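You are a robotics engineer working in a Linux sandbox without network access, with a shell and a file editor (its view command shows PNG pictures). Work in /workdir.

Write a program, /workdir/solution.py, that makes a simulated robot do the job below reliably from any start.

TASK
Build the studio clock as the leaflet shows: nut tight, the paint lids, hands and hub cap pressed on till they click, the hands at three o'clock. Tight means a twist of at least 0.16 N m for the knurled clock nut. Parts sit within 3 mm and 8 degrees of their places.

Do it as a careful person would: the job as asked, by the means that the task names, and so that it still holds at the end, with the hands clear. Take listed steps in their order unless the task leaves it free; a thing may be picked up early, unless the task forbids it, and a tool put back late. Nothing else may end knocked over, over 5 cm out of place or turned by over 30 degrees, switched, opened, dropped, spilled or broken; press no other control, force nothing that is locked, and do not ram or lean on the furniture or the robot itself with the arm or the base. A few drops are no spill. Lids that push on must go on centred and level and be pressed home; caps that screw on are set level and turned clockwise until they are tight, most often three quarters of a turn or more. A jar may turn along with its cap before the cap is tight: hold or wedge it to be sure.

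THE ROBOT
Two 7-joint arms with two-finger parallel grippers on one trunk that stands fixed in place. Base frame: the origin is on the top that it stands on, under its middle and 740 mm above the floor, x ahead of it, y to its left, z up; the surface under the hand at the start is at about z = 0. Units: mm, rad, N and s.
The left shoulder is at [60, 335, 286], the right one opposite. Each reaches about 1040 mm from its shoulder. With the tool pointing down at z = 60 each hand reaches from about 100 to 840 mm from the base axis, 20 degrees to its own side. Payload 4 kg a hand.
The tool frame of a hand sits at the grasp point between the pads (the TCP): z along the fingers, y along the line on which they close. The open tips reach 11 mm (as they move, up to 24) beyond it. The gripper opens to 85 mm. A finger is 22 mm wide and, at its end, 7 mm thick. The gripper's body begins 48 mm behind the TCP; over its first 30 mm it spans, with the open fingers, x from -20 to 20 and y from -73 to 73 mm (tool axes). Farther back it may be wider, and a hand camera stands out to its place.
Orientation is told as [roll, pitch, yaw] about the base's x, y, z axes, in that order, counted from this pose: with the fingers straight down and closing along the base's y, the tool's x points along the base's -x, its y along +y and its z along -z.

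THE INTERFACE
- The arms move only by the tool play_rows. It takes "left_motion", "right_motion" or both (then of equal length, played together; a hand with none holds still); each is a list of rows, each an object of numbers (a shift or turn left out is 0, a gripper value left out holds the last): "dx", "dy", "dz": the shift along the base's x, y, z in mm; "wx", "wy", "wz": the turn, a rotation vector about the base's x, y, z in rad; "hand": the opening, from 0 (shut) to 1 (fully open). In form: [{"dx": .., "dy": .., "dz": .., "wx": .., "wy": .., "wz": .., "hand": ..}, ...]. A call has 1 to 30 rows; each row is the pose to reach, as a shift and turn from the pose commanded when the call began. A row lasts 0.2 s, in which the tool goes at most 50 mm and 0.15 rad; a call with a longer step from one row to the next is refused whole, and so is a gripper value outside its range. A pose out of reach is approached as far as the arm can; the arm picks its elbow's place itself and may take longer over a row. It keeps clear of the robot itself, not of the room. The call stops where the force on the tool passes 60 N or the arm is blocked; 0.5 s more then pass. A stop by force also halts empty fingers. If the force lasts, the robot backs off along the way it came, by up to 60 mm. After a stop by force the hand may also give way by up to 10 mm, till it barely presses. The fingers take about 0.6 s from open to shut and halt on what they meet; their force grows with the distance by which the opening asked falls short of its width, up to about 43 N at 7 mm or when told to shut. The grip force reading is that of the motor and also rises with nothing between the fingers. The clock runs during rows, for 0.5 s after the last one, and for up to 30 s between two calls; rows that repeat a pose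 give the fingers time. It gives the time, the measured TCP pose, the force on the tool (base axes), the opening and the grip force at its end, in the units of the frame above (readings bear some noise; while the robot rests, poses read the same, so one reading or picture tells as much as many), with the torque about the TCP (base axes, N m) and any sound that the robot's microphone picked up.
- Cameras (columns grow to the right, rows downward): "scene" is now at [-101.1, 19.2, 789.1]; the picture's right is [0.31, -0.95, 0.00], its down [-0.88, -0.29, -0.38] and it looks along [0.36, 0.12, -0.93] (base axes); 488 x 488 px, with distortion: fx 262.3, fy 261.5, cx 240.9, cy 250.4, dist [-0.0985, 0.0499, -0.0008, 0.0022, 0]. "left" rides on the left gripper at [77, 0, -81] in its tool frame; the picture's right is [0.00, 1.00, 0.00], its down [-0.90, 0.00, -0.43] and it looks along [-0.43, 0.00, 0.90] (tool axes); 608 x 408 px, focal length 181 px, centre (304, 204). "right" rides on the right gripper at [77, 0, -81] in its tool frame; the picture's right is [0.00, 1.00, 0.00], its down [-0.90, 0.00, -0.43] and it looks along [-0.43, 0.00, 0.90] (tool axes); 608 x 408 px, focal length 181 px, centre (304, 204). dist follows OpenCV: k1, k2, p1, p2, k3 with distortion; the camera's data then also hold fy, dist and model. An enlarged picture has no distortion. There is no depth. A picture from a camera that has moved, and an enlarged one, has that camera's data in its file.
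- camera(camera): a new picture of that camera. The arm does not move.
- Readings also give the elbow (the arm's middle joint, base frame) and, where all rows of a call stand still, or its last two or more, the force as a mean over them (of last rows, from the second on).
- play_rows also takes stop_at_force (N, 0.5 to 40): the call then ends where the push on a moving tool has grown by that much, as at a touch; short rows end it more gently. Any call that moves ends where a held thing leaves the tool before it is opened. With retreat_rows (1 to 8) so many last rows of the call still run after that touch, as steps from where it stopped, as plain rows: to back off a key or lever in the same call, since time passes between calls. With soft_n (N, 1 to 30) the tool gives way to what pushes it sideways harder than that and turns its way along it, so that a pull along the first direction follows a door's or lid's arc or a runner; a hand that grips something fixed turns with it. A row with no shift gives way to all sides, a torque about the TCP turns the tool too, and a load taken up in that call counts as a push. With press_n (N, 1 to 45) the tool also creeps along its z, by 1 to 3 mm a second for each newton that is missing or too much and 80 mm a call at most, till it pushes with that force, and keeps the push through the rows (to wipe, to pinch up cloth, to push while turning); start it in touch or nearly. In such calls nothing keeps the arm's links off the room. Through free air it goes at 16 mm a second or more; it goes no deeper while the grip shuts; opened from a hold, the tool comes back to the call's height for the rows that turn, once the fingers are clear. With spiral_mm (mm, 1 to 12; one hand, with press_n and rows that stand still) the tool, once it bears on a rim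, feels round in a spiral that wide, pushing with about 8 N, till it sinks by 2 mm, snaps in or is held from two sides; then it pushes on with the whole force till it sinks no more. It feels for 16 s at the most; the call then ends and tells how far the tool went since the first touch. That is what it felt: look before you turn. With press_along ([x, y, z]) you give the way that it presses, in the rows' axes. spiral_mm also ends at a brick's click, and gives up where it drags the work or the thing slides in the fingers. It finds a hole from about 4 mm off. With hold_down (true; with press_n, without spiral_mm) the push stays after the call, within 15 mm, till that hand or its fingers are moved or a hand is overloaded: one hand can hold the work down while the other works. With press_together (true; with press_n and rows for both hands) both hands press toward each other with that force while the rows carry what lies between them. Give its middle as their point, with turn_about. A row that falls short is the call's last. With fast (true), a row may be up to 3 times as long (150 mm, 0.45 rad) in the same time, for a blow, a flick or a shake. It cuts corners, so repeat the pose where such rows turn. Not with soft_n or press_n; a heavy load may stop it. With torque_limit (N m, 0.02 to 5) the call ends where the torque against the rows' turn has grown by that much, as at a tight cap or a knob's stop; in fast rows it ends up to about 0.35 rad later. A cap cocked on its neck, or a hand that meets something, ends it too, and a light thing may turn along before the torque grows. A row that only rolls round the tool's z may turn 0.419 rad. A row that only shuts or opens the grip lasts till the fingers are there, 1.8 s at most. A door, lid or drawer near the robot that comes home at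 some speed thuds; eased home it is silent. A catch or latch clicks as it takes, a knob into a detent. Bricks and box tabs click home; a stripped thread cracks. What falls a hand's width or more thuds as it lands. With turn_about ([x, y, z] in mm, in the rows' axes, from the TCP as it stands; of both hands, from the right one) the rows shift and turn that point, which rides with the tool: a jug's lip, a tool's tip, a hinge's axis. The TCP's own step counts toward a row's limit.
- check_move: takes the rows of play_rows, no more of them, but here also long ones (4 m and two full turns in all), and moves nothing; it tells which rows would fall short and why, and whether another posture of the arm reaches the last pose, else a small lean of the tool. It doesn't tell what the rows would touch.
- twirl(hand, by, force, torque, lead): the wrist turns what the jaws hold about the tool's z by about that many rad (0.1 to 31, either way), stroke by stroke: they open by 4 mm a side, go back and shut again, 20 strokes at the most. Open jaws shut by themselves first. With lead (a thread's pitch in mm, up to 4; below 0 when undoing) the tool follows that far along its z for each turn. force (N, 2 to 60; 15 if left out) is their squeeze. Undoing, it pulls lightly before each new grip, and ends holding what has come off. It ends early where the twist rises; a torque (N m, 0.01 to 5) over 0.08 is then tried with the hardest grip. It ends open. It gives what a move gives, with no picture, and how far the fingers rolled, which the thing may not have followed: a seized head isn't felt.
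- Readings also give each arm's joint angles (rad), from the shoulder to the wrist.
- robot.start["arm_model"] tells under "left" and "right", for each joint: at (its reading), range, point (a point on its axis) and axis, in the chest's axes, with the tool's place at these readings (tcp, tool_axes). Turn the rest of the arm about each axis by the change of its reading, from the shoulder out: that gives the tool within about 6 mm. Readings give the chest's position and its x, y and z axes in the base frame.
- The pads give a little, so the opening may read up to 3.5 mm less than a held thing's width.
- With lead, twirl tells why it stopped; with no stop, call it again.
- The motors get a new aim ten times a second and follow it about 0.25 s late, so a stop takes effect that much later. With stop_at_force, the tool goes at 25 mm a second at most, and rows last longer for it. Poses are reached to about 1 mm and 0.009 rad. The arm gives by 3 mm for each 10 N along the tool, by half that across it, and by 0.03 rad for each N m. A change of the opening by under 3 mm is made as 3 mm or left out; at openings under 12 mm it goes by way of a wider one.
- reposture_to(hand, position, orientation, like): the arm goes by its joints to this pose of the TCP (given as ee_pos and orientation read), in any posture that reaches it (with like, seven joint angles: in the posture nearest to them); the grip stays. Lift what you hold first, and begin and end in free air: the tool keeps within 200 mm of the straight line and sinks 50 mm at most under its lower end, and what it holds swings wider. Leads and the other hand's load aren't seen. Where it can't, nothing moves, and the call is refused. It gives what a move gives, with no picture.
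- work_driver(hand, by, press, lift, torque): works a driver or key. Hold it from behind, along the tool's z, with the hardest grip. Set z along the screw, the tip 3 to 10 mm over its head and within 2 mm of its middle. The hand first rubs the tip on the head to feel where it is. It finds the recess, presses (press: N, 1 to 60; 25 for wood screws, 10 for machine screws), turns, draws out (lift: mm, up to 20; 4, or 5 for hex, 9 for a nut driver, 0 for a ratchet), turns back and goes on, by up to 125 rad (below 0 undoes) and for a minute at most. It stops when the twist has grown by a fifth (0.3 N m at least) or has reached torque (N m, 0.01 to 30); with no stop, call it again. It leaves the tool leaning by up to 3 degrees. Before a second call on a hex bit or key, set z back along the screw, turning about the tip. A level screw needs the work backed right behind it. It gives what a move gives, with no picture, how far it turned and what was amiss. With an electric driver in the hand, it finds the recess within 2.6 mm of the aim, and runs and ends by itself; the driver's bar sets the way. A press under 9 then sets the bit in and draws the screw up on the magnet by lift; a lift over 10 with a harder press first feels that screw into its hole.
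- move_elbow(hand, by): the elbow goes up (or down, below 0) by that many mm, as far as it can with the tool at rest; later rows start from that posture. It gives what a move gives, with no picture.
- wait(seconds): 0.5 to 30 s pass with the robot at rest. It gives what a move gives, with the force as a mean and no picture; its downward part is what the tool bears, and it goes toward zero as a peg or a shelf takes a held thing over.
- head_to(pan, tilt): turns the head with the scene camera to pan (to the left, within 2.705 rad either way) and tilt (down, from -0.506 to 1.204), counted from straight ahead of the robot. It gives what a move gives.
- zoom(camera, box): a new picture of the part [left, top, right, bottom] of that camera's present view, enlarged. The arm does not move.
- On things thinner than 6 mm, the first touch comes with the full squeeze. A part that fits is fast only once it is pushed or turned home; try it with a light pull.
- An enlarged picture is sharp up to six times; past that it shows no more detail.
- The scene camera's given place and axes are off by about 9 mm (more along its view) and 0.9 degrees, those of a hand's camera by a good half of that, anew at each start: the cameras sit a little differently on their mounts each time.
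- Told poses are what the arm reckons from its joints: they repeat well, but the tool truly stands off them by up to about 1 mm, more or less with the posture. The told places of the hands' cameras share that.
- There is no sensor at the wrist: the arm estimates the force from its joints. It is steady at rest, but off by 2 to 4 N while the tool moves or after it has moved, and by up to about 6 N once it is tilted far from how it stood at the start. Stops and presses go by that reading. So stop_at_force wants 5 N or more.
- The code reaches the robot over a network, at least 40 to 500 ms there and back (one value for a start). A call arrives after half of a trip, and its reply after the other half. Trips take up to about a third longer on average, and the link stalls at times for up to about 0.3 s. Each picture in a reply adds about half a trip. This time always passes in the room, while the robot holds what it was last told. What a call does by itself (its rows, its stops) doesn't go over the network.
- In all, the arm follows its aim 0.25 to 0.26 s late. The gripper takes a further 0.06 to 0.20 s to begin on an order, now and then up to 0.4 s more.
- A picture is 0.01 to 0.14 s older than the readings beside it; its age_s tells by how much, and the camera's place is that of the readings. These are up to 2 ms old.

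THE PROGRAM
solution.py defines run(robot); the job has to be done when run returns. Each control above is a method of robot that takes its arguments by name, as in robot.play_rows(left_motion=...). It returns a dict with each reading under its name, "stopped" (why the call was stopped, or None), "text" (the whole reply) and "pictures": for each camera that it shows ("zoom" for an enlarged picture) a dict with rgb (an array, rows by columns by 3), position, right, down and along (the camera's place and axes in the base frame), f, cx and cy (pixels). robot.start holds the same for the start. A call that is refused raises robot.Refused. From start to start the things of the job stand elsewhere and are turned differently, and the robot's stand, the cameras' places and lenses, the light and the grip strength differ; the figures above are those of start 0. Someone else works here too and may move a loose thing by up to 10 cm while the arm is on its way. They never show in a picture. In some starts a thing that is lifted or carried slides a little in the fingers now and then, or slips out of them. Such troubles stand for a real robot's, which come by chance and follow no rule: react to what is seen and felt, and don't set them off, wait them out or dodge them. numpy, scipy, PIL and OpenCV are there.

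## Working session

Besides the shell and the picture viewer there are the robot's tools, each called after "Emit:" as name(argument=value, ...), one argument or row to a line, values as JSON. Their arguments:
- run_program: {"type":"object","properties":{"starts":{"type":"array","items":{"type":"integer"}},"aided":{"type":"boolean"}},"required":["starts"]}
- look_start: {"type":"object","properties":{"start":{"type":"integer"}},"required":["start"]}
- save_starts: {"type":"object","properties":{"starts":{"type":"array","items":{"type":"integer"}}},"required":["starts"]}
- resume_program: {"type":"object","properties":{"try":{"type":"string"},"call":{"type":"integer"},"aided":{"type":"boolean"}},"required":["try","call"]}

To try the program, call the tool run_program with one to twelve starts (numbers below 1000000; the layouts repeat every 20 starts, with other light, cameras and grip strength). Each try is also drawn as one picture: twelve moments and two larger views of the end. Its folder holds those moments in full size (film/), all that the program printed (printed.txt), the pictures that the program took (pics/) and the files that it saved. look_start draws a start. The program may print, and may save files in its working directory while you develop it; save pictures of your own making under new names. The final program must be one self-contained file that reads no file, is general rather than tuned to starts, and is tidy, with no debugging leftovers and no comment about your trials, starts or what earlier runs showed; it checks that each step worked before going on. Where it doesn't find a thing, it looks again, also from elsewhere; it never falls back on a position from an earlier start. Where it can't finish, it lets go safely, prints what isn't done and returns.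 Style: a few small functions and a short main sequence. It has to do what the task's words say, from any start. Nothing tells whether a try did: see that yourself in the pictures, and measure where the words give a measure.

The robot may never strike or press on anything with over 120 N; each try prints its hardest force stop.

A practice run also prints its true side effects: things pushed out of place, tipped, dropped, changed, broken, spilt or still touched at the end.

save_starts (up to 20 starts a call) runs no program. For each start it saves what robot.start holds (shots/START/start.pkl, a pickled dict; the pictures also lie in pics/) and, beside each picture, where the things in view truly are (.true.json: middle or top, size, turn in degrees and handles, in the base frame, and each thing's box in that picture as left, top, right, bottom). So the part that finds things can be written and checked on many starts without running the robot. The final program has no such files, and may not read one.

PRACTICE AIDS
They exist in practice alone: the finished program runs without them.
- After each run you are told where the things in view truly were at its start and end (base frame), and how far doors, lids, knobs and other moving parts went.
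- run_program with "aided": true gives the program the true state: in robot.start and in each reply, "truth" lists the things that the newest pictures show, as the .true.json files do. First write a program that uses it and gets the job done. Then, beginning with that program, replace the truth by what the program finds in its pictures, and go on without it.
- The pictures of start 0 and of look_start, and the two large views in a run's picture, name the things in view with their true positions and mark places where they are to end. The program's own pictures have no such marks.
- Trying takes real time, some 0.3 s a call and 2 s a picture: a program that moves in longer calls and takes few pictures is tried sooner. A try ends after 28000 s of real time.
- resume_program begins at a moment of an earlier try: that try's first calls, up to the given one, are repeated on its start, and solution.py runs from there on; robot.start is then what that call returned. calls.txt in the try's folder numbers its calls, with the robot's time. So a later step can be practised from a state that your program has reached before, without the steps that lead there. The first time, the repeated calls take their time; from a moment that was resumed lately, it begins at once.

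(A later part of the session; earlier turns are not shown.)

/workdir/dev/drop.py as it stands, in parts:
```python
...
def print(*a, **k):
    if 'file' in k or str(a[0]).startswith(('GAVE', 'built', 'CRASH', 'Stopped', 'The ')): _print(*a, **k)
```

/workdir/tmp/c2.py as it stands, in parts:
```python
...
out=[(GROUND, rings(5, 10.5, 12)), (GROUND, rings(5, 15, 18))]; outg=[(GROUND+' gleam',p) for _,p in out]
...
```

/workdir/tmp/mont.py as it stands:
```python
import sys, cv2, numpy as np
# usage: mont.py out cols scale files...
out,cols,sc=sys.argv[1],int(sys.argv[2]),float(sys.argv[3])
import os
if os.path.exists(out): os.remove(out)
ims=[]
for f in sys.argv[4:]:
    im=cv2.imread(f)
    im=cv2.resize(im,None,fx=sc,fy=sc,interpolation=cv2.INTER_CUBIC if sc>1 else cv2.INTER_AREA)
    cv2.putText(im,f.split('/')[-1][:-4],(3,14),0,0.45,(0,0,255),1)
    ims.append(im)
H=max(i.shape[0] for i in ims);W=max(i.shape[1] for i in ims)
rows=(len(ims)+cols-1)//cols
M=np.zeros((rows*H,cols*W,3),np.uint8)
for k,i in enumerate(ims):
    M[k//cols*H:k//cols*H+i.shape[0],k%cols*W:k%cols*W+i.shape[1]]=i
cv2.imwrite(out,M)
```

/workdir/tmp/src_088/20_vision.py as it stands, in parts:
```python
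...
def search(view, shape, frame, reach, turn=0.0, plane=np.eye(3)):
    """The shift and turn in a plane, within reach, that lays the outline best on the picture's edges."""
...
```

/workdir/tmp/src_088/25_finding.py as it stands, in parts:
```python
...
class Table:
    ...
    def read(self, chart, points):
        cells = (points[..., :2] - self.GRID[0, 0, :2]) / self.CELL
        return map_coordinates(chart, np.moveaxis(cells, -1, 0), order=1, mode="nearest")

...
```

```bash
cd /workdir && awk '/mount nut/{f=1} f' runs/088_start157/log.txt | cut -c1-170 | head -75
```

```text
 mount nut #190 t390
  bring nut #190 t390
   choose 0.1 left [322.1 84.05 10.05 2.88 0. ] [359. 284.87 31.17 2.66 0. ] final True 
   refind True 0.96 [320.96 83.07 8.  0.  0. ]
   choose 0.0 left [320.96 83.07 9.5 2.88 0. ] [359. 284.87 31.17 2.66 0. ] final True 
   take nut #195 t396
    lower -0.3 [320.75 83.39 41.17 2.88 -0. ] F[2.7 0.5 0.8] o33.6 
    loc measure v51 s1.00 [321.61 83.07 7.29 0.  0. ] d [ 0.65 -0. -0.71] 0.0
    crossing [321.09 83.08 6.31]
    lower -0.2 [321.05 83.59 7.97 2.88 -0. ] F[ 2. -0.3 0.8] o33.6 
    grip 0 -> [321.45 83.19 8.27 2.88 -0. ] F[1.9 0.2 0.8] o22.1 
    grip 0 -> [321.45 83.19 8.27 2.88 -0. ] F[1.9 0.4 0.8] o22.1 
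   hover left nut #202 t410
    move stopped in row [327.27 116.08 90.78 2.85 0. ] F[ 2.5 -0.2 0.7] o0.0 stopped in row 6 (left hand): the held thing left the tool q[ 0.29 0.43 -0.5 2.11 0.34 0.67 -
    !! TROUBLE the left arm was stopped: stopped in row 6 (left hand): the held thing left the tool; the commanded pose is now the measured one
  recover nut #204 t413
   swing left [380. 335.]
  look_for nut #207 t419
   find_clock  #207 t419
    swing left [443.49 264.03]
     loc seek_clock v52 s1.00 [359.88 285.51 -0.56 -42.63 0. ] d [0.82 0.48 0.47] -0.1
     loc seek_clock v53 s1.00 [360.09 285.4 0.16 -42.63 0. ] d [-7.31 2.31 0.16] -2.6
    seek_clock True [359.88 285.51 -0.56 -42.63 0. ]
   stance_over left [359.82 285.35 82.  1.57 0. ]
   swing left [380. 335.]
     loc sight_clock v54 s1.00 [359.4 285.15 -0.99 -42.54 0.19] d [-0.47 -0.37 -0.43] 0.1
     loc offset v55 s0.40 [359.68 281.08 29.71 -42.54 0. ] d [ 0.34 -3.91 0. ] 0.0
   sits False
    survey  #215 t436
     swing left [367.77 574.54]
     swing left [401. 145.74]
     swing left [212.19 726.46]
     swing right [ 395.43 -136.04]
   survey pink 0.86[352. -26.] blue 0.84[339. -89.] black 0.84[ 419. -100.] minute 0.77[405. 99.] nut 0.98[303. 72.] grey 0.86[ 268. -193.] teal 0.79[312. -19.] purple 0.
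  bring nut #235 t471
    swing right [ 380. -335.]
   choose 0.1 right [302.86 72.29 10.44 -2.36 0. ] [359.35 284.98 31.21 -1.79 0. ] final True 
   refind True 0.83 [301.59 71.39 8.  0.  0. ]
   choose 0.1 right [301.59 71.39 9.5 -2.62 0. ] [359.35 284.98 31.21 -1.79 0. ] final True 
   take nut #242 t486
    lower 0.4 [301.6 71.8 41.9 -2.62 0. ] F[-0.2 0.2 -0.3] o33.6 
    loc measure v56 s0.64 [305.81 73.73 14.1 0.  0. ] d [4.22 2.34 6.1 ] 0.0
    crossing [301.54 71.35 5.74]
    tumbled v57 v58 0.72 [301.23 70.99 7.06] axis [0.08 0.05 1. ]
    lower -0.2 [302. 71.6 8. -2.62 0. ] F[ 1. -1.3 -0.6] o33.6 
    grip 0 -> [302.1 71.6 8.2 -2.62 0. ] F[ 1.1 -1.4 -0.4] o20.8 
    grip 0 -> [302.1 71.6 8.2 -2.62 0. ] F[ 1.1 -1.3 -0.3] o20.8 
   hover right nut #249 t502
    loc check_hold v59 s0.54 [359.86 283.82 74.7 47.38 0.31] d [-0.21 -1.04 0. ] 0.0
    held v60 s0.64 [-0.01 0.06 -1.21] [0. 0. 0.]
    loc sight_clock v61 s0.99 [359.13 284.72 -0.71 -42.28 0.27] d [-0.27 -0.43 0.29] 0.3
   insert right nut #252 t507
    lower 0.4 [359.27 286.01 38.85 -1.79 0.01] F[ 1.1 0.1 -1.7] o20.8 
   press 6 None [359.22 286.1 31.35 -1.79 0.01] F[-0.8 -2.9 6.1] o20.8 
   wind 3.14 twist -0.17 wound 2.3 o20.8
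   grip 29 -> [359.56 284.65 31.3 -4.04 0. ] F[-0.1 -0.3 -2.3] o29.1 
   move fell short [359.36 285.74 85. -4.04 0. ] F[-1.9 0.9 -1.8] o29.1  q[ 1.37 1.2 1. 0.68 -0.9 1.53 -1.71]
  stance_over right [359.08 284.56 82. -4.04 0. ]
  loc sight_clock v62 s1.00 [359.11 284.9 -0.19 -42.65 0.21] d [-0.02 0.18 0.52] -0.4
  lower -0.4 [359.34 284.76 33.57 0.67 0. ] F[-0.4 0.2 -0.8] o29.1 
  grip 0 -> [359.46 284.77 33.68 0.67 0. ] F[-0.1 0.2 -1. ] o20.8 
  wind 30.75 twist -0.08 wound 7.0 o20.8
  loc sight_clock v63 s1.00 [359.22 284.37 -0.07 -42.82 0.21] d [ 0.11 -0.52 0.12] -0.2
  grip 29 -> [359.09 285.01 34.38 -4.04 0. ] F[-0.6 -0.2 -1.2] o29.1 
  lower -0.7 [358.38 284.86 33.35 0.66 0.01] F[-0.7 -1.5 -1.6] o29.1 
  grip 0 -> [358.48 284.86 33.35 0.66 0.01] F[-0.8 -1.6 -1.5] o20.8 
  wind 26.04 twist -0.09 wound 11.7 o20.8
  loc sight_clock v64 s1.00 [358.55 284.24 0.16 -43.2 0.21] d [-0.67 -0.13 0.23] -0.4
  grip 29 -> [358.78 284.27 34.07 -4.04 0. ] F[ 0.3 -0.8 -2.3] o29.1 
  lower -0.2 [358.99 284.93 33.78 0.67 0. ] F[-0.1 0.2 -2.2] o29.1 
  grip 0 -> [358.99 284.83 33.68 0.67 0. ] F[-0.1 0.2 -2.1] o20.8 
  wind 21.32 twist -0.08 wound 16.4 o20.8
  loc sight_clock v65 s1.00 [359.42 284.34 -0.1 -43.04 0.22] d [ 0.87 0.1 -0.26] 0.2
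  grip 29 -> [359.21 284.54 33.75 -4.04 0.01] F[ 0. -0.6 -0.2] o29.1 
  lower -0.2 [358.59 285.03 33.78 0.67 0. ] F[-1.2 -0.7 -2.1] o29.1 
```

```bash
cd /workdir && R=runs/088_start157; python3 tmp/mont.py tmp/m.png 3 0.8 $R/v051.jpg $R/v056.jpg $R/v057.jpg $R/v058.jpg $R/v059.jpg $R/v062.jpg; R=runs/088_start154; python3 tmp/mont.py tmp/m2.png 3 0.8 $R/v031.jpg $R/v033.jpg $R/v034.jpg $R/v035.jpg $R/v036.jpg $R/v030.jpg; awk '/mount nut/{f=1} f' runs/088_start157/log.txt | cut -c1-150 | sed -n '75,400p' | grep -v "sight_clock\|wind 0.20" | head -40
```

```text
  lower -0.2 [358.59 285.03 33.78 0.67 0. ] F[-1.2 -0.7 -2.1] o29.1 
  grip 0 -> [358.59 284.93 33.58 0.67 0. ] F[-1.2 -0.4 -2.2] o21.1 
  wind 16.61 twist -0.08 wound 21.1 o21.1
  grip 29 -> [358.91 284.54 33.85 -4.04 0.01] F[-1.4 0.5 -2.1] o29.1 
  lower 0.6 [359.29 284.53 34.58 0.67 0. ] F[-2. -0.9 -2.7] o29.1 
  grip 0 -> [359.19 284.43 34.38 0.67 0. ] F[-2. -0.9 -2.7] o20.8 
  wind 11.90 twist -0.03 wound 25.8 o20.8
  grip 29 -> [359.54 284.43 34.4 -4.04 0. ] F[ 0. -0.6 -1.8] o29.1 
  lower -0.1 [358.69 284.78 33.86 0.67 0. ] F[ 0.5 0. -2.5] o29.1 
  grip 0 -> [358.69 284.78 33.66 0.67 0. ] F[ 0.5 0. -2.5] o20.8 
  wind 7.19 twist -0.05 wound 30.5 o20.8
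  grip 29 -> [359.2 284.75 33.66 -4.04 0. ] F[-0.1 0. -1.8] o29.1 
  lower -0.2 [358.62 285.04 33.76 0.67 0. ] F[-0.7 -1.1 -1.2] o29.1 
  grip 0 -> [358.62 285.04 33.76 0.67 0. ] F[-0.8 -1.2 -1.2] o20.8 
  wind 2.47 twist -0.08 wound 33.0 o20.8
  grip 29 -> [359.38 284.7 33.95 -3.6 0.01] F[-0.5 1. -2.2] o29.1 
  lower -0.1 [358.67 284.62 33.87 0.67 0. ] F[ 0.7 0.2 -0.6] o29.1 
  grip 0 -> [358.67 284.62 33.87 0.67 0. ] F[ 0.7 0.2 -0.7] o22.4 
  grip 29 -> [359.08 284.43 35.08 -3.73 0. ] F[ 0.1 -0.4 -3.1] o29.4 
  lower 0.2 [358.82 284.44 34.16 0.67 0. ] F[ 0.6 -1.5 -2.1] o29.4 
  grip 0 -> [358.82 284.44 34.06 0.67 0. ] F[ 0.4 -1.5 -2.1] o20.8 
  grip 29 -> [359.51 284.67 33.98 -3.73 0. ] F[-1.8 -0.9 -2.2] o29.1 
  lower 0.3 [358.83 284.76 34.3 0.67 0. ] F[-1.3 -1. -2. ] o29.1 
  grip 0 -> [358.83 284.76 34.2 0.67 0. ] F[-1.5 -1. -2.1] o22.4 
  grip 29 -> [358.7 284.73 32.95 -3.73 0.01] F[ 0.8 -0.6 -1.7] o29.1 
  lower -1.0 [358.88 284.53 32.97 0.67 0. ] F[-0.1 -1.8 -1.9] o29.1 
  grip 0 -> [358.88 284.43 32.97 0.67 0. ] F[-0.2 -1.7 -1.9] o22.1 
  grip 29 -> [359.25 284.39 34.48 -3.73 0. ] F[-0.3 0.4 -1.3] o29.1 
  lower 0.5 [359.02 284.59 34.48 0.67 0. ] F[-0.9 -0.3 -1.3] o29.1 
  grip 0 -> [359.02 284.59 34.48 0.67 0. ] F[-0.9 -0.3 -1.3] o22.4 
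  grip 29 -> [359.31 284.84 34.17 -3.73 0. ] F[ 0.1 -0.1 -1.4] o29.4 
  recover nut #567 t933
   grip 33 -> [359.41 284.54 33.07 -3.73 0. ] F[-0.3 -0.7 -1.7] o33.6 
   swing right [ 380. -335.]
  look_for nut #572 t946
   find_clock  #572 t946
    swing right [ 212.19 -726.46]
    swing left [443.34 263.26]
     loc seek_clock v194 s1.00 [359.79 285.43 0.02 -43.66 0. ] d [0.8 0.96 0.08] -0.3
     loc seek_clock v195 s1.00 [359.78 285.49 -0.01 -43.66 0. ] d [-5.36 -1.06 -0.01] -3.7
```

View /workdir/tmp/m.png

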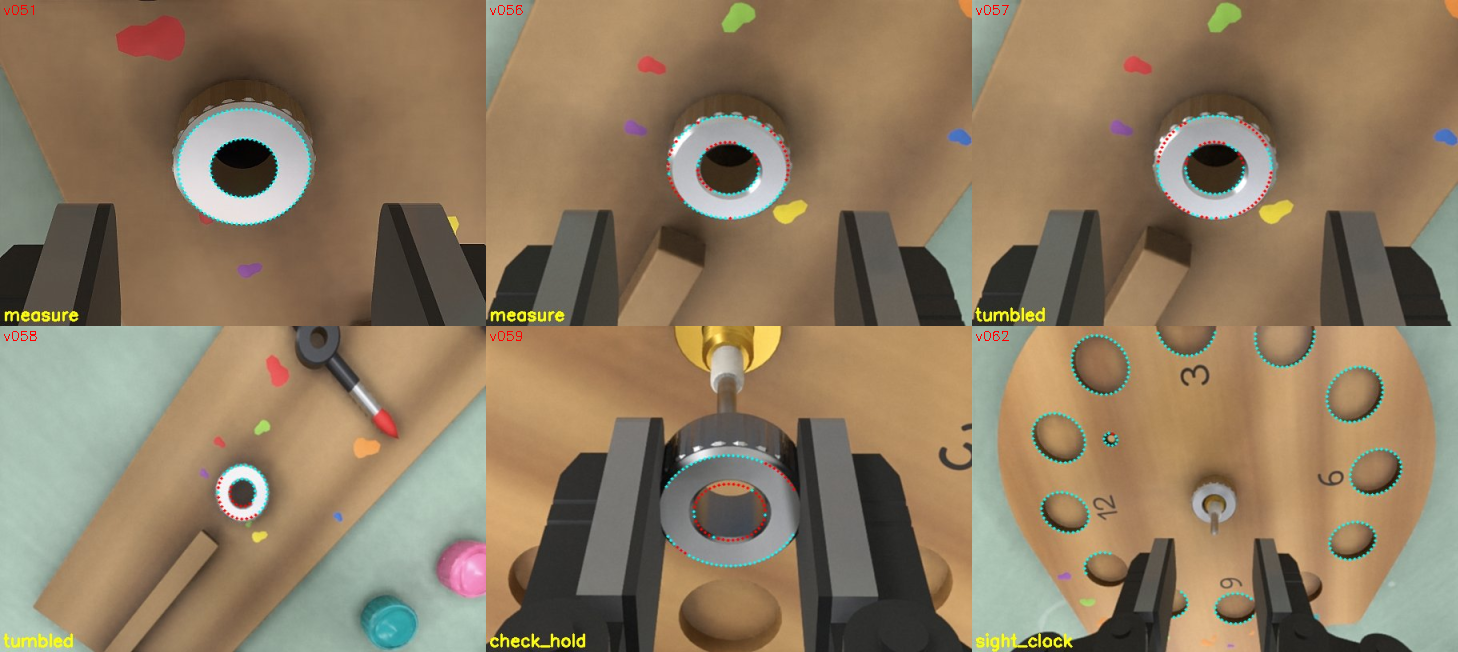

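View /workdir/tmp/m2.png

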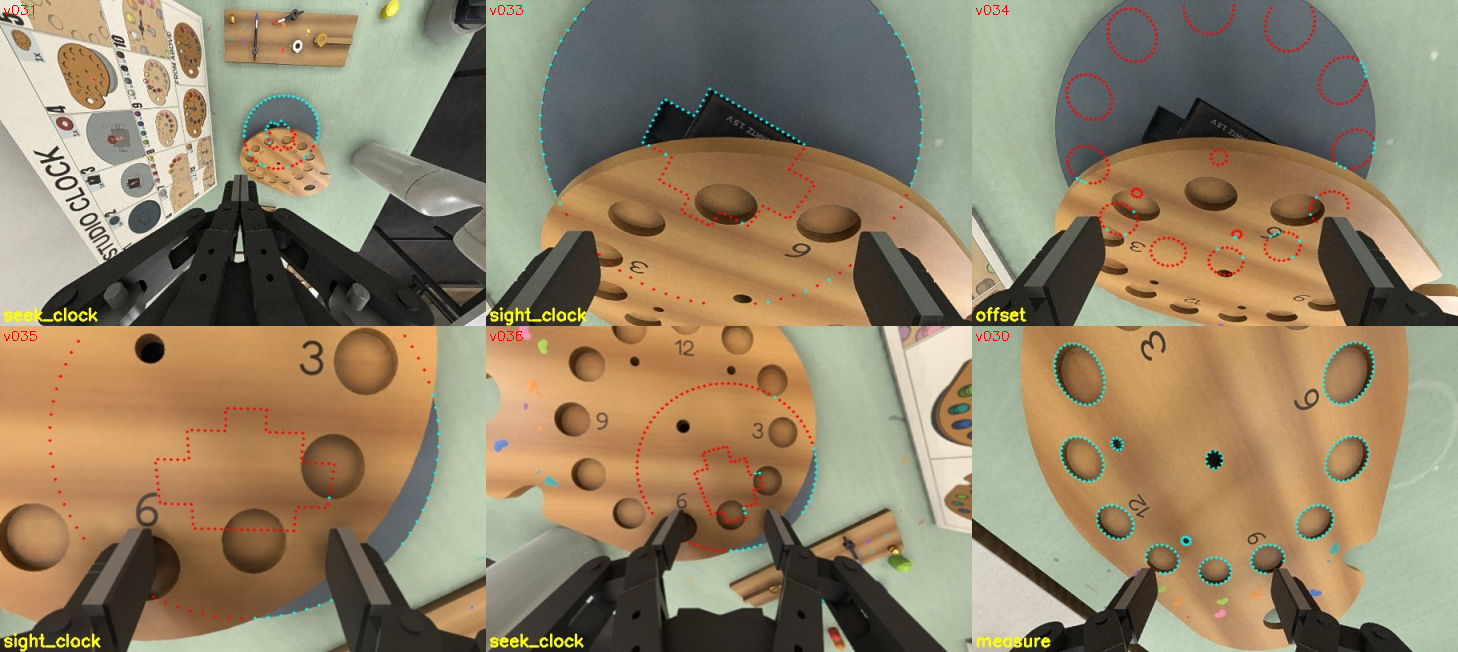

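```bash
cd /workdir && cat > tmp/dr.py <<'E'
import glob,re,collections
C=collections.Counter(); n=0; H=[]
for d in sorted(glob.glob('runs/0*')):
    b=int(d.split('/')[1][:3])
    if b not in (47,59,60,63,68,77,78,88): continue
    try: L=open(d+'/log.txt').read().split('\n')
    except: continue
    n+=1; part=None; out=[]; put=None
    for l in L:
        m=re.match(r' mount (.*) #',l)
        if m: part=m.group(1)
        if 'TROUBLE' in l and ('left the tool' in l or 'slipped' in l): out.append(part+('*' if 'slipped' in l else '')); C[part if 'lid' not in part else 'lid']+=1
        m=re.search(r'choose [\d.]+ \w+ \[.*?\] \[(.*?)\]',l)
        if m: put=float(m.group(1).split()[2])
        m=re.search(r'press 6 None \[(.*?)\]',l)
        if m and part=='nut': H.append(round(float(m.group(1).split()[2]),1))
    if out: print(d[5:],out, open(d+'/printed.txt').read().strip().split('\n')[-1][:9])
print(n,C); print(sorted(H))
E
python3 tmp/dr.py; cat tmp/c2.py; cat tmp/off.py
```

```text
047_start41 ['black lid'] built 15 
047_start46 ['gasket'] built 20 
047_start57 ['movement', 'purple lid'] built 12 
047_start59 ['pink lid'] built 5 c
059_start67 ['gasket'] built 20 
060_start113 ['gasket', 'orange lid'] built 20 
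060_start85 ['pink lid'] built 20 
060_start88 ['gasket'] built 20 
060_start89 ['gasket', 'orange lid', 'white lid'] built 20 
060_start91 ['blue lid', 'purple lid'] built 20 
060_start93 ['blue lid', 'blue lid*', 'blue lid*', 'blue lid*', 'blue lid*', 'blue lid*'] built 11 
063_start116 ['gasket', 'yellow lid', 'black lid'] built 16 
068_start122 ['grey lid'] built 20 
068_start123 ['white lid'] built 20 
068_start127 ['black lid'] built 20 
068_start129 ['gasket*'] built 1 c
068_start132 ['hub cap'] built 19 
077_start130 ['teal lid'] built 20 
077_start131 ['hub cap', 'hub cap', 'hub cap'] built 20 
077_start140 ['movement'] built 20 
088_start154 ['palette'] built 2 c
088_start157 ['nut'] built 4 c
088_start163 ['green lid', 'green lid', 'hub cap', 'hub cap'] built 20 
088_start169 ['red lid', 'red lid'] built 6 c
088_start178 ['green lid'] built 20 
84 Counter({'lid': 26, 'gasket': 7, 'hub cap': 6, 'movement': 2, 'palette': 1, 'nut': 1})
[31.4, 35.1, 36.7, 37.2, 37.3, 37.4, 37.4, 37.4, 37.5, 37.5, 37.5, 37.5, 37.5, 37.6, 37.6, 37.6, 37.6, 37.6, 37.6, 37.7, 37.7, 37.7, 37.8, 37.8, 37.8, 37.8, 37.8, 37.8, 37.8, 37.8, 37.9, 37.9, 37.9, 37.9, 37.9, 37.9, 37.9, 38.0, 38.0, 38.0, 38.0, 38.0, 38.0, 38.0, 38.1, 38.1, 38.1, 38.1, 38.1, 38.2, 38.2, 38.2, 38.2, 38.2, 38.2, 38.2, 38.2, 38.2, 38.3, 38.3, 38.3, 38.4, 38.4, 38.4, 38.4, 38.4, 38.4, 38.5, 38.5, 38.5, 38.5, 38.6, 38.6, 38.7, 38.7, 38.7, 38.7, 38.8, 38.8, 42.6]
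import sys; sys.path.insert(0,'/workdir/tmp')
from c1 import *
import re
S.COLOURS[9]=('gleam',S.COLOURS[9][1])
out=[(GROUND, rings(5, 10.5, 12)), (GROUND, rings(5, 15, 18))]; outg=[(GROUND+' gleam',p) for _,p in out]
V={'old':[("brass gleam", dots(7, (0, 0))), ("brass gleam yellow white", rings(7, 2, 4.5)),*out],
   'a':[("brass gleam", dots(7, (0, 0))), ("brass gleam yellow white", rings(7, 2)),("brass yellow", rings(7, 4.5)),*out],
   'b':[("brass gleam", dots(7, (0, 0))), ("brass gleam yellow white", rings(7, 2)),("brass yellow", rings(7, 4.5)),*outg],
   'c':[("brass gleam yellow white", dots(7, (0, 0))), ("brass gleam yellow white", rings(7, 2)),("brass yellow", rings(7, 4.5)),*outg]}
for run in [r for r in open('/workdir/tmp/have.txt').read().split() if r[:3] in ('087','088')]:
    vs=survey_views(run)[:12]; line=run
    for k,m in V.items():
        cap.marks=m; F=sorted([s for n,v in vs for s in sightings(v,cap,0)],key=lambda s:-s.score); 
        if k=='old': t=xy(F[0].frame) if '165' not in run else np.array([515,69])
        line+=f" | {k} {max([s.score for s in F if length(xy(s.frame)-t)<14],default=0):.2f} {max([s.score for s in F if length(xy(s.frame)-t)>14],default=0):.2f}"
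    print(line,flush=True)
import sys, json, pickle, glob, numpy as np, PIL.Image
src = ''.join(open(f).read() for f in sorted(glob.glob('/workdir/src/*.py')))
import types; S = types.ModuleType('S'); sys.modules['S'] = S; exec(src, S.__dict__); globals().update({k: v for k, v in S.__dict__.items() if not k.startswith('__')})
np.set_printoptions(precision=2, suppress=True, linewidth=200)
def load(run, name, side='left', opening=85):
    j = json.load(open(f'/workdir/runs/{run}/pics/{name}.json')); j['rgb'] = np.array(PIL.Image.open(f'/workdir/runs/{run}/pics/{name}.png').convert('RGB'))
    D = pickle.load(open(sorted(glob.glob(f'/workdir/runs/{run}/state*.pkl'), key=lambda s: int(s.split('state')[-1][:-4]))[-1], 'rb'))
    v = View(j, D['arms'][side != 'left']['mount'])
    cam = np.eye(4); cam[:3, :3] = Rotation.from_matrix(LENS_AXES.T).as_matrix(); cam[:3, 3] = LENS
    if 'zoom' not in name:
        now = v.told @ np.linalg.inv(cam); v.blockers = [apply(now, s) for s in (PALM, finger(opening, 1), finger(opening, -1))]
    return v
```

```bash
cd /workdir && awk '/mount red/{f=1} f' runs/088_start169/log.txt | grep -v "swing\|seek_clock\|survey\|sight_clock\|stance_over\|sits\|offset\|find_clock" | cut -c1-150 | tail -62
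```

```text
    grip 30 -> [ 429.75 -236.87 0.6 -1.57 0.8 ] F[ 3.2 -2.1 -0.1] o30.4 
  bring red lid #453 t917
   choose 0.4 right [ 429.75 -239.41 9.  -2.94 0. ] [373.89 283.38 33.33 -1.71 0. ] final True 
   refind True 0.61 [ 431.37 -232.84 0. 176.53 0. ]
   choose 0.0 right [ 431.37 -232.84 9.  -2.94 0. ] [373.89 283.38 33.33 -1.71 0. ] final True 
   take red lid #459 t925
    lower -0.4 [ 431.07 -233.18 40.58 -2.94 -0. ] F[-0.1 -2.3 0.4] o34.7 
    loc measure v120 s0.21 [ 431.31 -234.09 -2.28 176.53 0. ] d [-0.06 -1.26 -2.28] 0.0
    crossing [ 431.58 -233.39 -1.43]
    tumbled v121 v122 0.76 [ 432.99 -242.52 10.95] axis [-0.01 1. -0. ]
    choose_righting 1.7 left [ 432.89 -232.  0.6  1.58 0.8 ] [128.81 -12.95 5.78 2.09 -0.6 ]
    lower -0.0 [ 433.17 -232.38 0.57 1.58 0.8 ] F[-3.5 -0.2 0.6] o34.7 
    grip 0 -> [ 433.27 -232.38 0.67 1.58 0.8 ] F[-3.4 -0.1 0.6] o23.2 
    grip 0 -> [ 433.27 -232.38 0.67 1.58 0.8 ] F[-3.3 -0.3 0.6] o23.2 
   set_down left red lid #473 t973
    move stopped in row [128.57 -12.31 28.8 2.1 -0.6 ] F[-0.7 -1. 0.6] o0.0 heard: thud | stopped in row 21 (left hand): the held thing left the tool 
    !! TROUBLE the left arm was stopped: stopped in row 21 (left hand): the held thing left the tool; the commanded pose is now the measured one
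  recover red lid #474 t978
   grip 30 -> [128.67 -12.01 28.7 2.1 -0.6 ] F[-1.3 -1.4 0.1] o30.1 
  look_for red lid #478 t988
  bring red lid #506 t1038
   choose 0.2 right [173.52 -96.05 9.46 -2.62 0. ] [374.04 283.33 33.31 -1.71 0. ] final True 
   refind True 0.52 [175.53 -96.22 1.22 0.  0. ]
   choose 0.1 right [175.53 -96.22 10.22 -2.62 0. ] [374.04 283.33 33.31 -1.71 0. ] final True 
   take red lid #513 t1054
    lower 0.3 [175.24 -95.78 42.48 -2.62 0. ] F[-1.5 -2. 0. ] o34.7 
    loc measure v127 s0.19 [175.61 -95.24 3.36 0.  0. ] d [0.08 0.98 2.14] 0.0
    crossing [175.38 -95.87 2.25]
    tumbled v128 v129 0.88 [176.49 -98.44 19.54] axis [-0.15 0.46 -0.88]
    choose_righting 6.2 right [174.79 -93.37 0.6 -1.25 -0.6 ] [ 400. -236.56 6.36 -1.57 0.8 ]
    lower 12.9 [175.05 -93.25 13.48 -1.25 -0.6 ] F[-1.4 -1.5 2.3] o34.7 stopped in row 3 (right hand): touch
    !! TROUBLE the fingers found no room beside the red lid
  recover red lid #521 t1084
   grip 39 -> [174.97 -93.34 13.48 -1.25 -0.6 ] F[-1.5 -1.6 2.2] o38.8 
  bring red lid #525 t1096
   choose 0.1 right [175.53 -96.22 10.22 -2.62 0. ] [374.04 283.33 33.31 -1.71 0. ] final True 
   refind True 0.59 [175.27 -96.26 0.  0.  0. ]
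   choose 0.1 right [175.27 -96.26 9. -2.62 0. ] [374.04 283.33 33.31 -1.71 0. ] final True 
   take red lid #530 t1102
    lower -0.8 [175.42 -96.34 40.2 -2.62 0. ] F[ 0.1 -2.2 0.4] o35.3 
    loc measure v130 s0.21 [173.9 -96.34 0.67 0.  0. ] d [-1.38 -0.08 0.67] 0.0
    crossing [175.47 -95.9 3.4 ]
    tumbled v131 v132 0.88 [176.59 -98.42 19.82] axis [-0.15 0.46 -0.88]
    choose_righting 6.8 right [176.54 -98.28 0.6 -1.25 -0.6 ] [ 400. -237.19 1.2 -1.57 0.8 ]
    lower 14.6 [176.74 -98.12 15.18 -1.24 -0.6 ] F[ 0.5 -0.8 1.1] o35.3 stopped in row 3 (right hand): touch
    !! TROUBLE the fingers found no room beside the red lid
  recover red lid #537 t1131
   grip 39 -> [176.66 -98.11 15.18 -1.24 -0.6 ] F[ 0.5 -1. 1.1] o39.1 
  bring red lid #541 t1143
   choose 0.1 right [175.27 -96.26 9. -2.62 0. ] [374.04 283.33 33.31 -1.71 0. ] final True 
   refind True 0.60 [175.22 -96.85 0.  0.  0. ]
   choose 0.1 right [175.22 -96.85 9. -2.62 0. ] [374.04 283.33 33.31 -1.71 0. ] final True 
   take red lid #546 t1149
    lower 0.1 [174.68 -97.07 41.08 -2.61 -0. ] F[ 0.5 -1.2 1.7] o35.3 
    loc measure v133 s0.19 [173.16 -96.87 -0.36 0.  0. ] d [-2.06 -0.02 -0.36] 0.0
    crossing [175.27 -96.31 3.34]
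    tumbled v134 v135 0.86 [176.55 -98.61 19.84] axis [-0.15 0.46 -0.88]
    choose_righting 6.2 right [174.91 -93.74 0.6 -1.25 -0.6 ] [ 400. -236.31 6.11 -1.57 0.8 ]
    lower 5.1 [174.82 -92.15 5.69 -1.24 -0.6 ] F[ 0.4 -1.1 3.3] o35.3 stopped in row 3 (right hand): touch
    !! TROUBLE the fingers found no room beside the red lid
  recover red lid #554 t1179
   grip 39 -> [174.82 -92.15 5.69 -1.24 -0.6 ] F[ 0.7 -1. 3.4] o39.1 
```

```bash
cd /workdir && R=runs/088_start169; python3 tmp/mont.py tmp/m.png 3 0.7 $R/v128.jpg $R/v129.jpg $R/v134.jpg; awk '/mount red/{f=1} f' runs/088_start169/log.txt | grep "tumbled\|choose_righting\|TROUBLE\|touch" | cut -c1-150 | head -9; grep -h -B1 "no room beside" runs/0[6-8]*/log.txt | grep lower | cut -c1-90
```

```text
    !! TROUBLE the left arm was stopped: stopped in row 5 (left hand): the held thing left the tool; the commanded pose is now the measured one
    tumbled v115 v116 0.93 [ 339.01 -234.23 20.36] axis [-0.1 -0.51 -0.86]
    choose_righting 2.8 right [ 338.79 -235.29 0.73 -1.77 0.8 ] [ 429.06 -241.62 3.84 -2.09 -0.6 ]
    lower 7.4 [ 338.47 -234.55 8.14 -1.77 0.81] F[ 1. -1.7 0.5] o34.7 stopped in row 3 (right hand): touch
    !! TROUBLE the fingers found no room beside the red lid
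    tumbled v118 v119 0.93 [ 339.03 -234.61 19.76] axis [-0.1 -0.5 -0.86]
    choose_righting 3.6 right [ 338.95 -235.04 0.6 -4.9 -0.6 ] [ 430. -237.05 1.34 -1.57 0.8 ]
    tumbled v121 v122 0.76 [ 432.99 -242.52 10.95] axis [-0.01 1. -0. ]
    choose_righting 1.7 left [ 432.89 -232.  0.6  1.58 0.8 ] [128.81 -12.95 5.78 2.09 -0.6 ]
    lower 4.0 [288.34 484.36 27.97 2.89 0. ] F[-1.2 -1.1 1.4] o73.1 stopped in row 4 (left
    lower 4.1 [308.32 429.58 28.13 3.  0.01] F[-0.4 1.4 2.8] o73.6 stopped in row 4 (left 
    lower 5.6 [244.68 -10.02 7.45 -1.53 -0.01] F[-0.7 0.2 1.5] o34.0 stopped in row 3 (rig
    lower 6.2 [351.46 51.92 7.48 -0.42 0. ] F[-0.4 -0.8 3. ] o27.5 stopped in row 3 (right
    lower 5.8 [352.21 49.2 7.13 2.73 0.01] F[-0.3 -0.7 -1.6] o26.9 stopped in row 3 (left 
    lower 6.2 [351.27 50.08 7.06 2.73 -0.1 ] F[-0.2 -1.2 -0.9] o27.2 stopped in row 3 (lef
    lower 6.1 [350.83 49.97 7.19 2.74 -0.2 ] F[-1.2 -0.7 -0.5] o26.9 stopped in row 3 (lef
    lower 10.2 [394.53 253.76 28.48 -1.31 0. ] F[-0.4 -2.4 2.4] o34.8 stopped in row 4 (ri
    lower 20.4 [246.13 99.61 20.99 -1.58 -0.6 ] F[-2.4 -0.5 3.3] o34.8 stopped in row 3 (r
    lower 28.1 [246.51 105.37 28.68 -1.57 -0.6 ] F[-0.9 0.6 2.9] o35.5 stopped in row 3 (r
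    lower 20.6 [246.44 99.11 21.17 -1.57 -0.6 ] F[-2.9 -0.3 3.1] o34.8 stopped in row 3 (r
    lower 28.4 [246.53 105.11 28.99 -1.55 -0.6 ] F[-2. 0.6 3.6] o35.1 stopped in row 3 (ri
    lower 27.8 [246.59 105.24 28.41 -1.58 -0.4 ] F[-2.7 -1.4 1.8] o35.1 stopped in row 3 (
    lower 25.6 [350.31 102.87 28.58 -2.5 0. ] F[-1.4 -1.5 2.9] o28.9 stopped in row 3 (rig
    lower 25.9 [349.95 103.8 28.92 -2.5 -0.1 ] F[-1.8 -1.9 2.7] o28.9 stopped in row 3 (ri
    lower 25.1 [350.2 103.09 27.41 -2.5 0.1 ] F[-2. -1.8 2. ] o29.6 stopped in row 3 (righ
    lower 27.7 [349.64 102.91 29.26 0.63 -0. ] F[-0.2 0.8 1.1] o28.9 stopped in row 3 (lef
    lower 24.8 [349.74 102.87 27.64 0.63 -0.1 ] F[ 0. -0.6 2.2] o28.9 stopped in row 3 (le
    lower 25.0 [330.32 235.85 56.98 -1.57 0. ] F[ 0.4 -1.8 1.9] o26.0 stopped in row 3 (ri
    lower 27.2 [330.06 235.32 57.5 -2.1 0. ] F[ 1.1 -1.1 2.5] o25.6 stopped in row 3 (righ
    lower 18.7 [332.74 236.98 48.88 -1.05 0. ] F[ 1.3 -1.1 4. ] o26.0 stopped in row 4 (ri
    lower 26.2 [329.69 234.25 57.28 1.31 0. ] F[-0.3 -1.4 5.3] o26.4 stopped in row 3 (lef
    lower 26.6 [330.37 234.3 57.17 4.19 0. ] F[-2. -0.5 5. ] o26.0 stopped in row 3 (left 
    lower 16.4 [489.63 -64.49 17.05 -2.67 0.01] F[-0.5 0.4 2.4] o34.8 stopped in row 3 (ri
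    lower 5.5 [412.76 52.12 6.11 -0.76 -0.41] F[ 1.1 -1.2 0. ] o35.3 stopped in row 4 (rig
    lower 10.6 [412.7 48.7 11.21 -1.11 -0.4 ] F[ 0.4 -0.2 2.1] o35.3 stopped in row 3 (rig
    lower 12.9 [277.02 226.03 42.28 2.61 -0.6 ] F[0.7 0.2 1.7] o25.7 stops so far: 1, the 
    lower 13.1 [278.83 225.88 42.64 -3.75 -0.81] F[1.4 0.3 2.5] o26.4 stops so far: 1, the
    lower 13.5 [277.3 226.91 42.28 -3.77 -0.6 ] F[ 2.3 -0.6 2.4] o26.0 stops so far: 1, th
    lower 13.2 [276.92 227.12 42.56 -3.74 -0.59] F[ 0.7 -1.3 2.1] o26.4 stops so far: 1, t
    lower 11.7 [279.92 224.85 41.11 -3.77 -0.4 ] F[ 1.6 -3. 1.5] o26.4 stops so far: 1, th
    lower 7.4 [ 338.47 -234.55 8.14 -1.77 0.81] F[ 1. -1.7 0.5] o34.7 stopped in row 3 (ri
    lower 12.9 [175.05 -93.25 13.48 -1.25 -0.6 ] F[-1.4 -1.5 2.3] o34.7 stopped in row 3 (
    lower 14.6 [176.74 -98.12 15.18 -1.24 -0.6 ] F[ 0.5 -0.8 1.1] o35.3 stopped in row 3 (
    lower 5.1 [174.82 -92.15 5.69 -1.24 -0.6 ] F[ 0.4 -1.1 3.3] o35.3 stopped in row 3 (ri
    lower 6.2 [285.07 526.31 29.95 3.77 0.01] F[0. 3.5 0.9] o70.4 stopped in row 3 (left h
```

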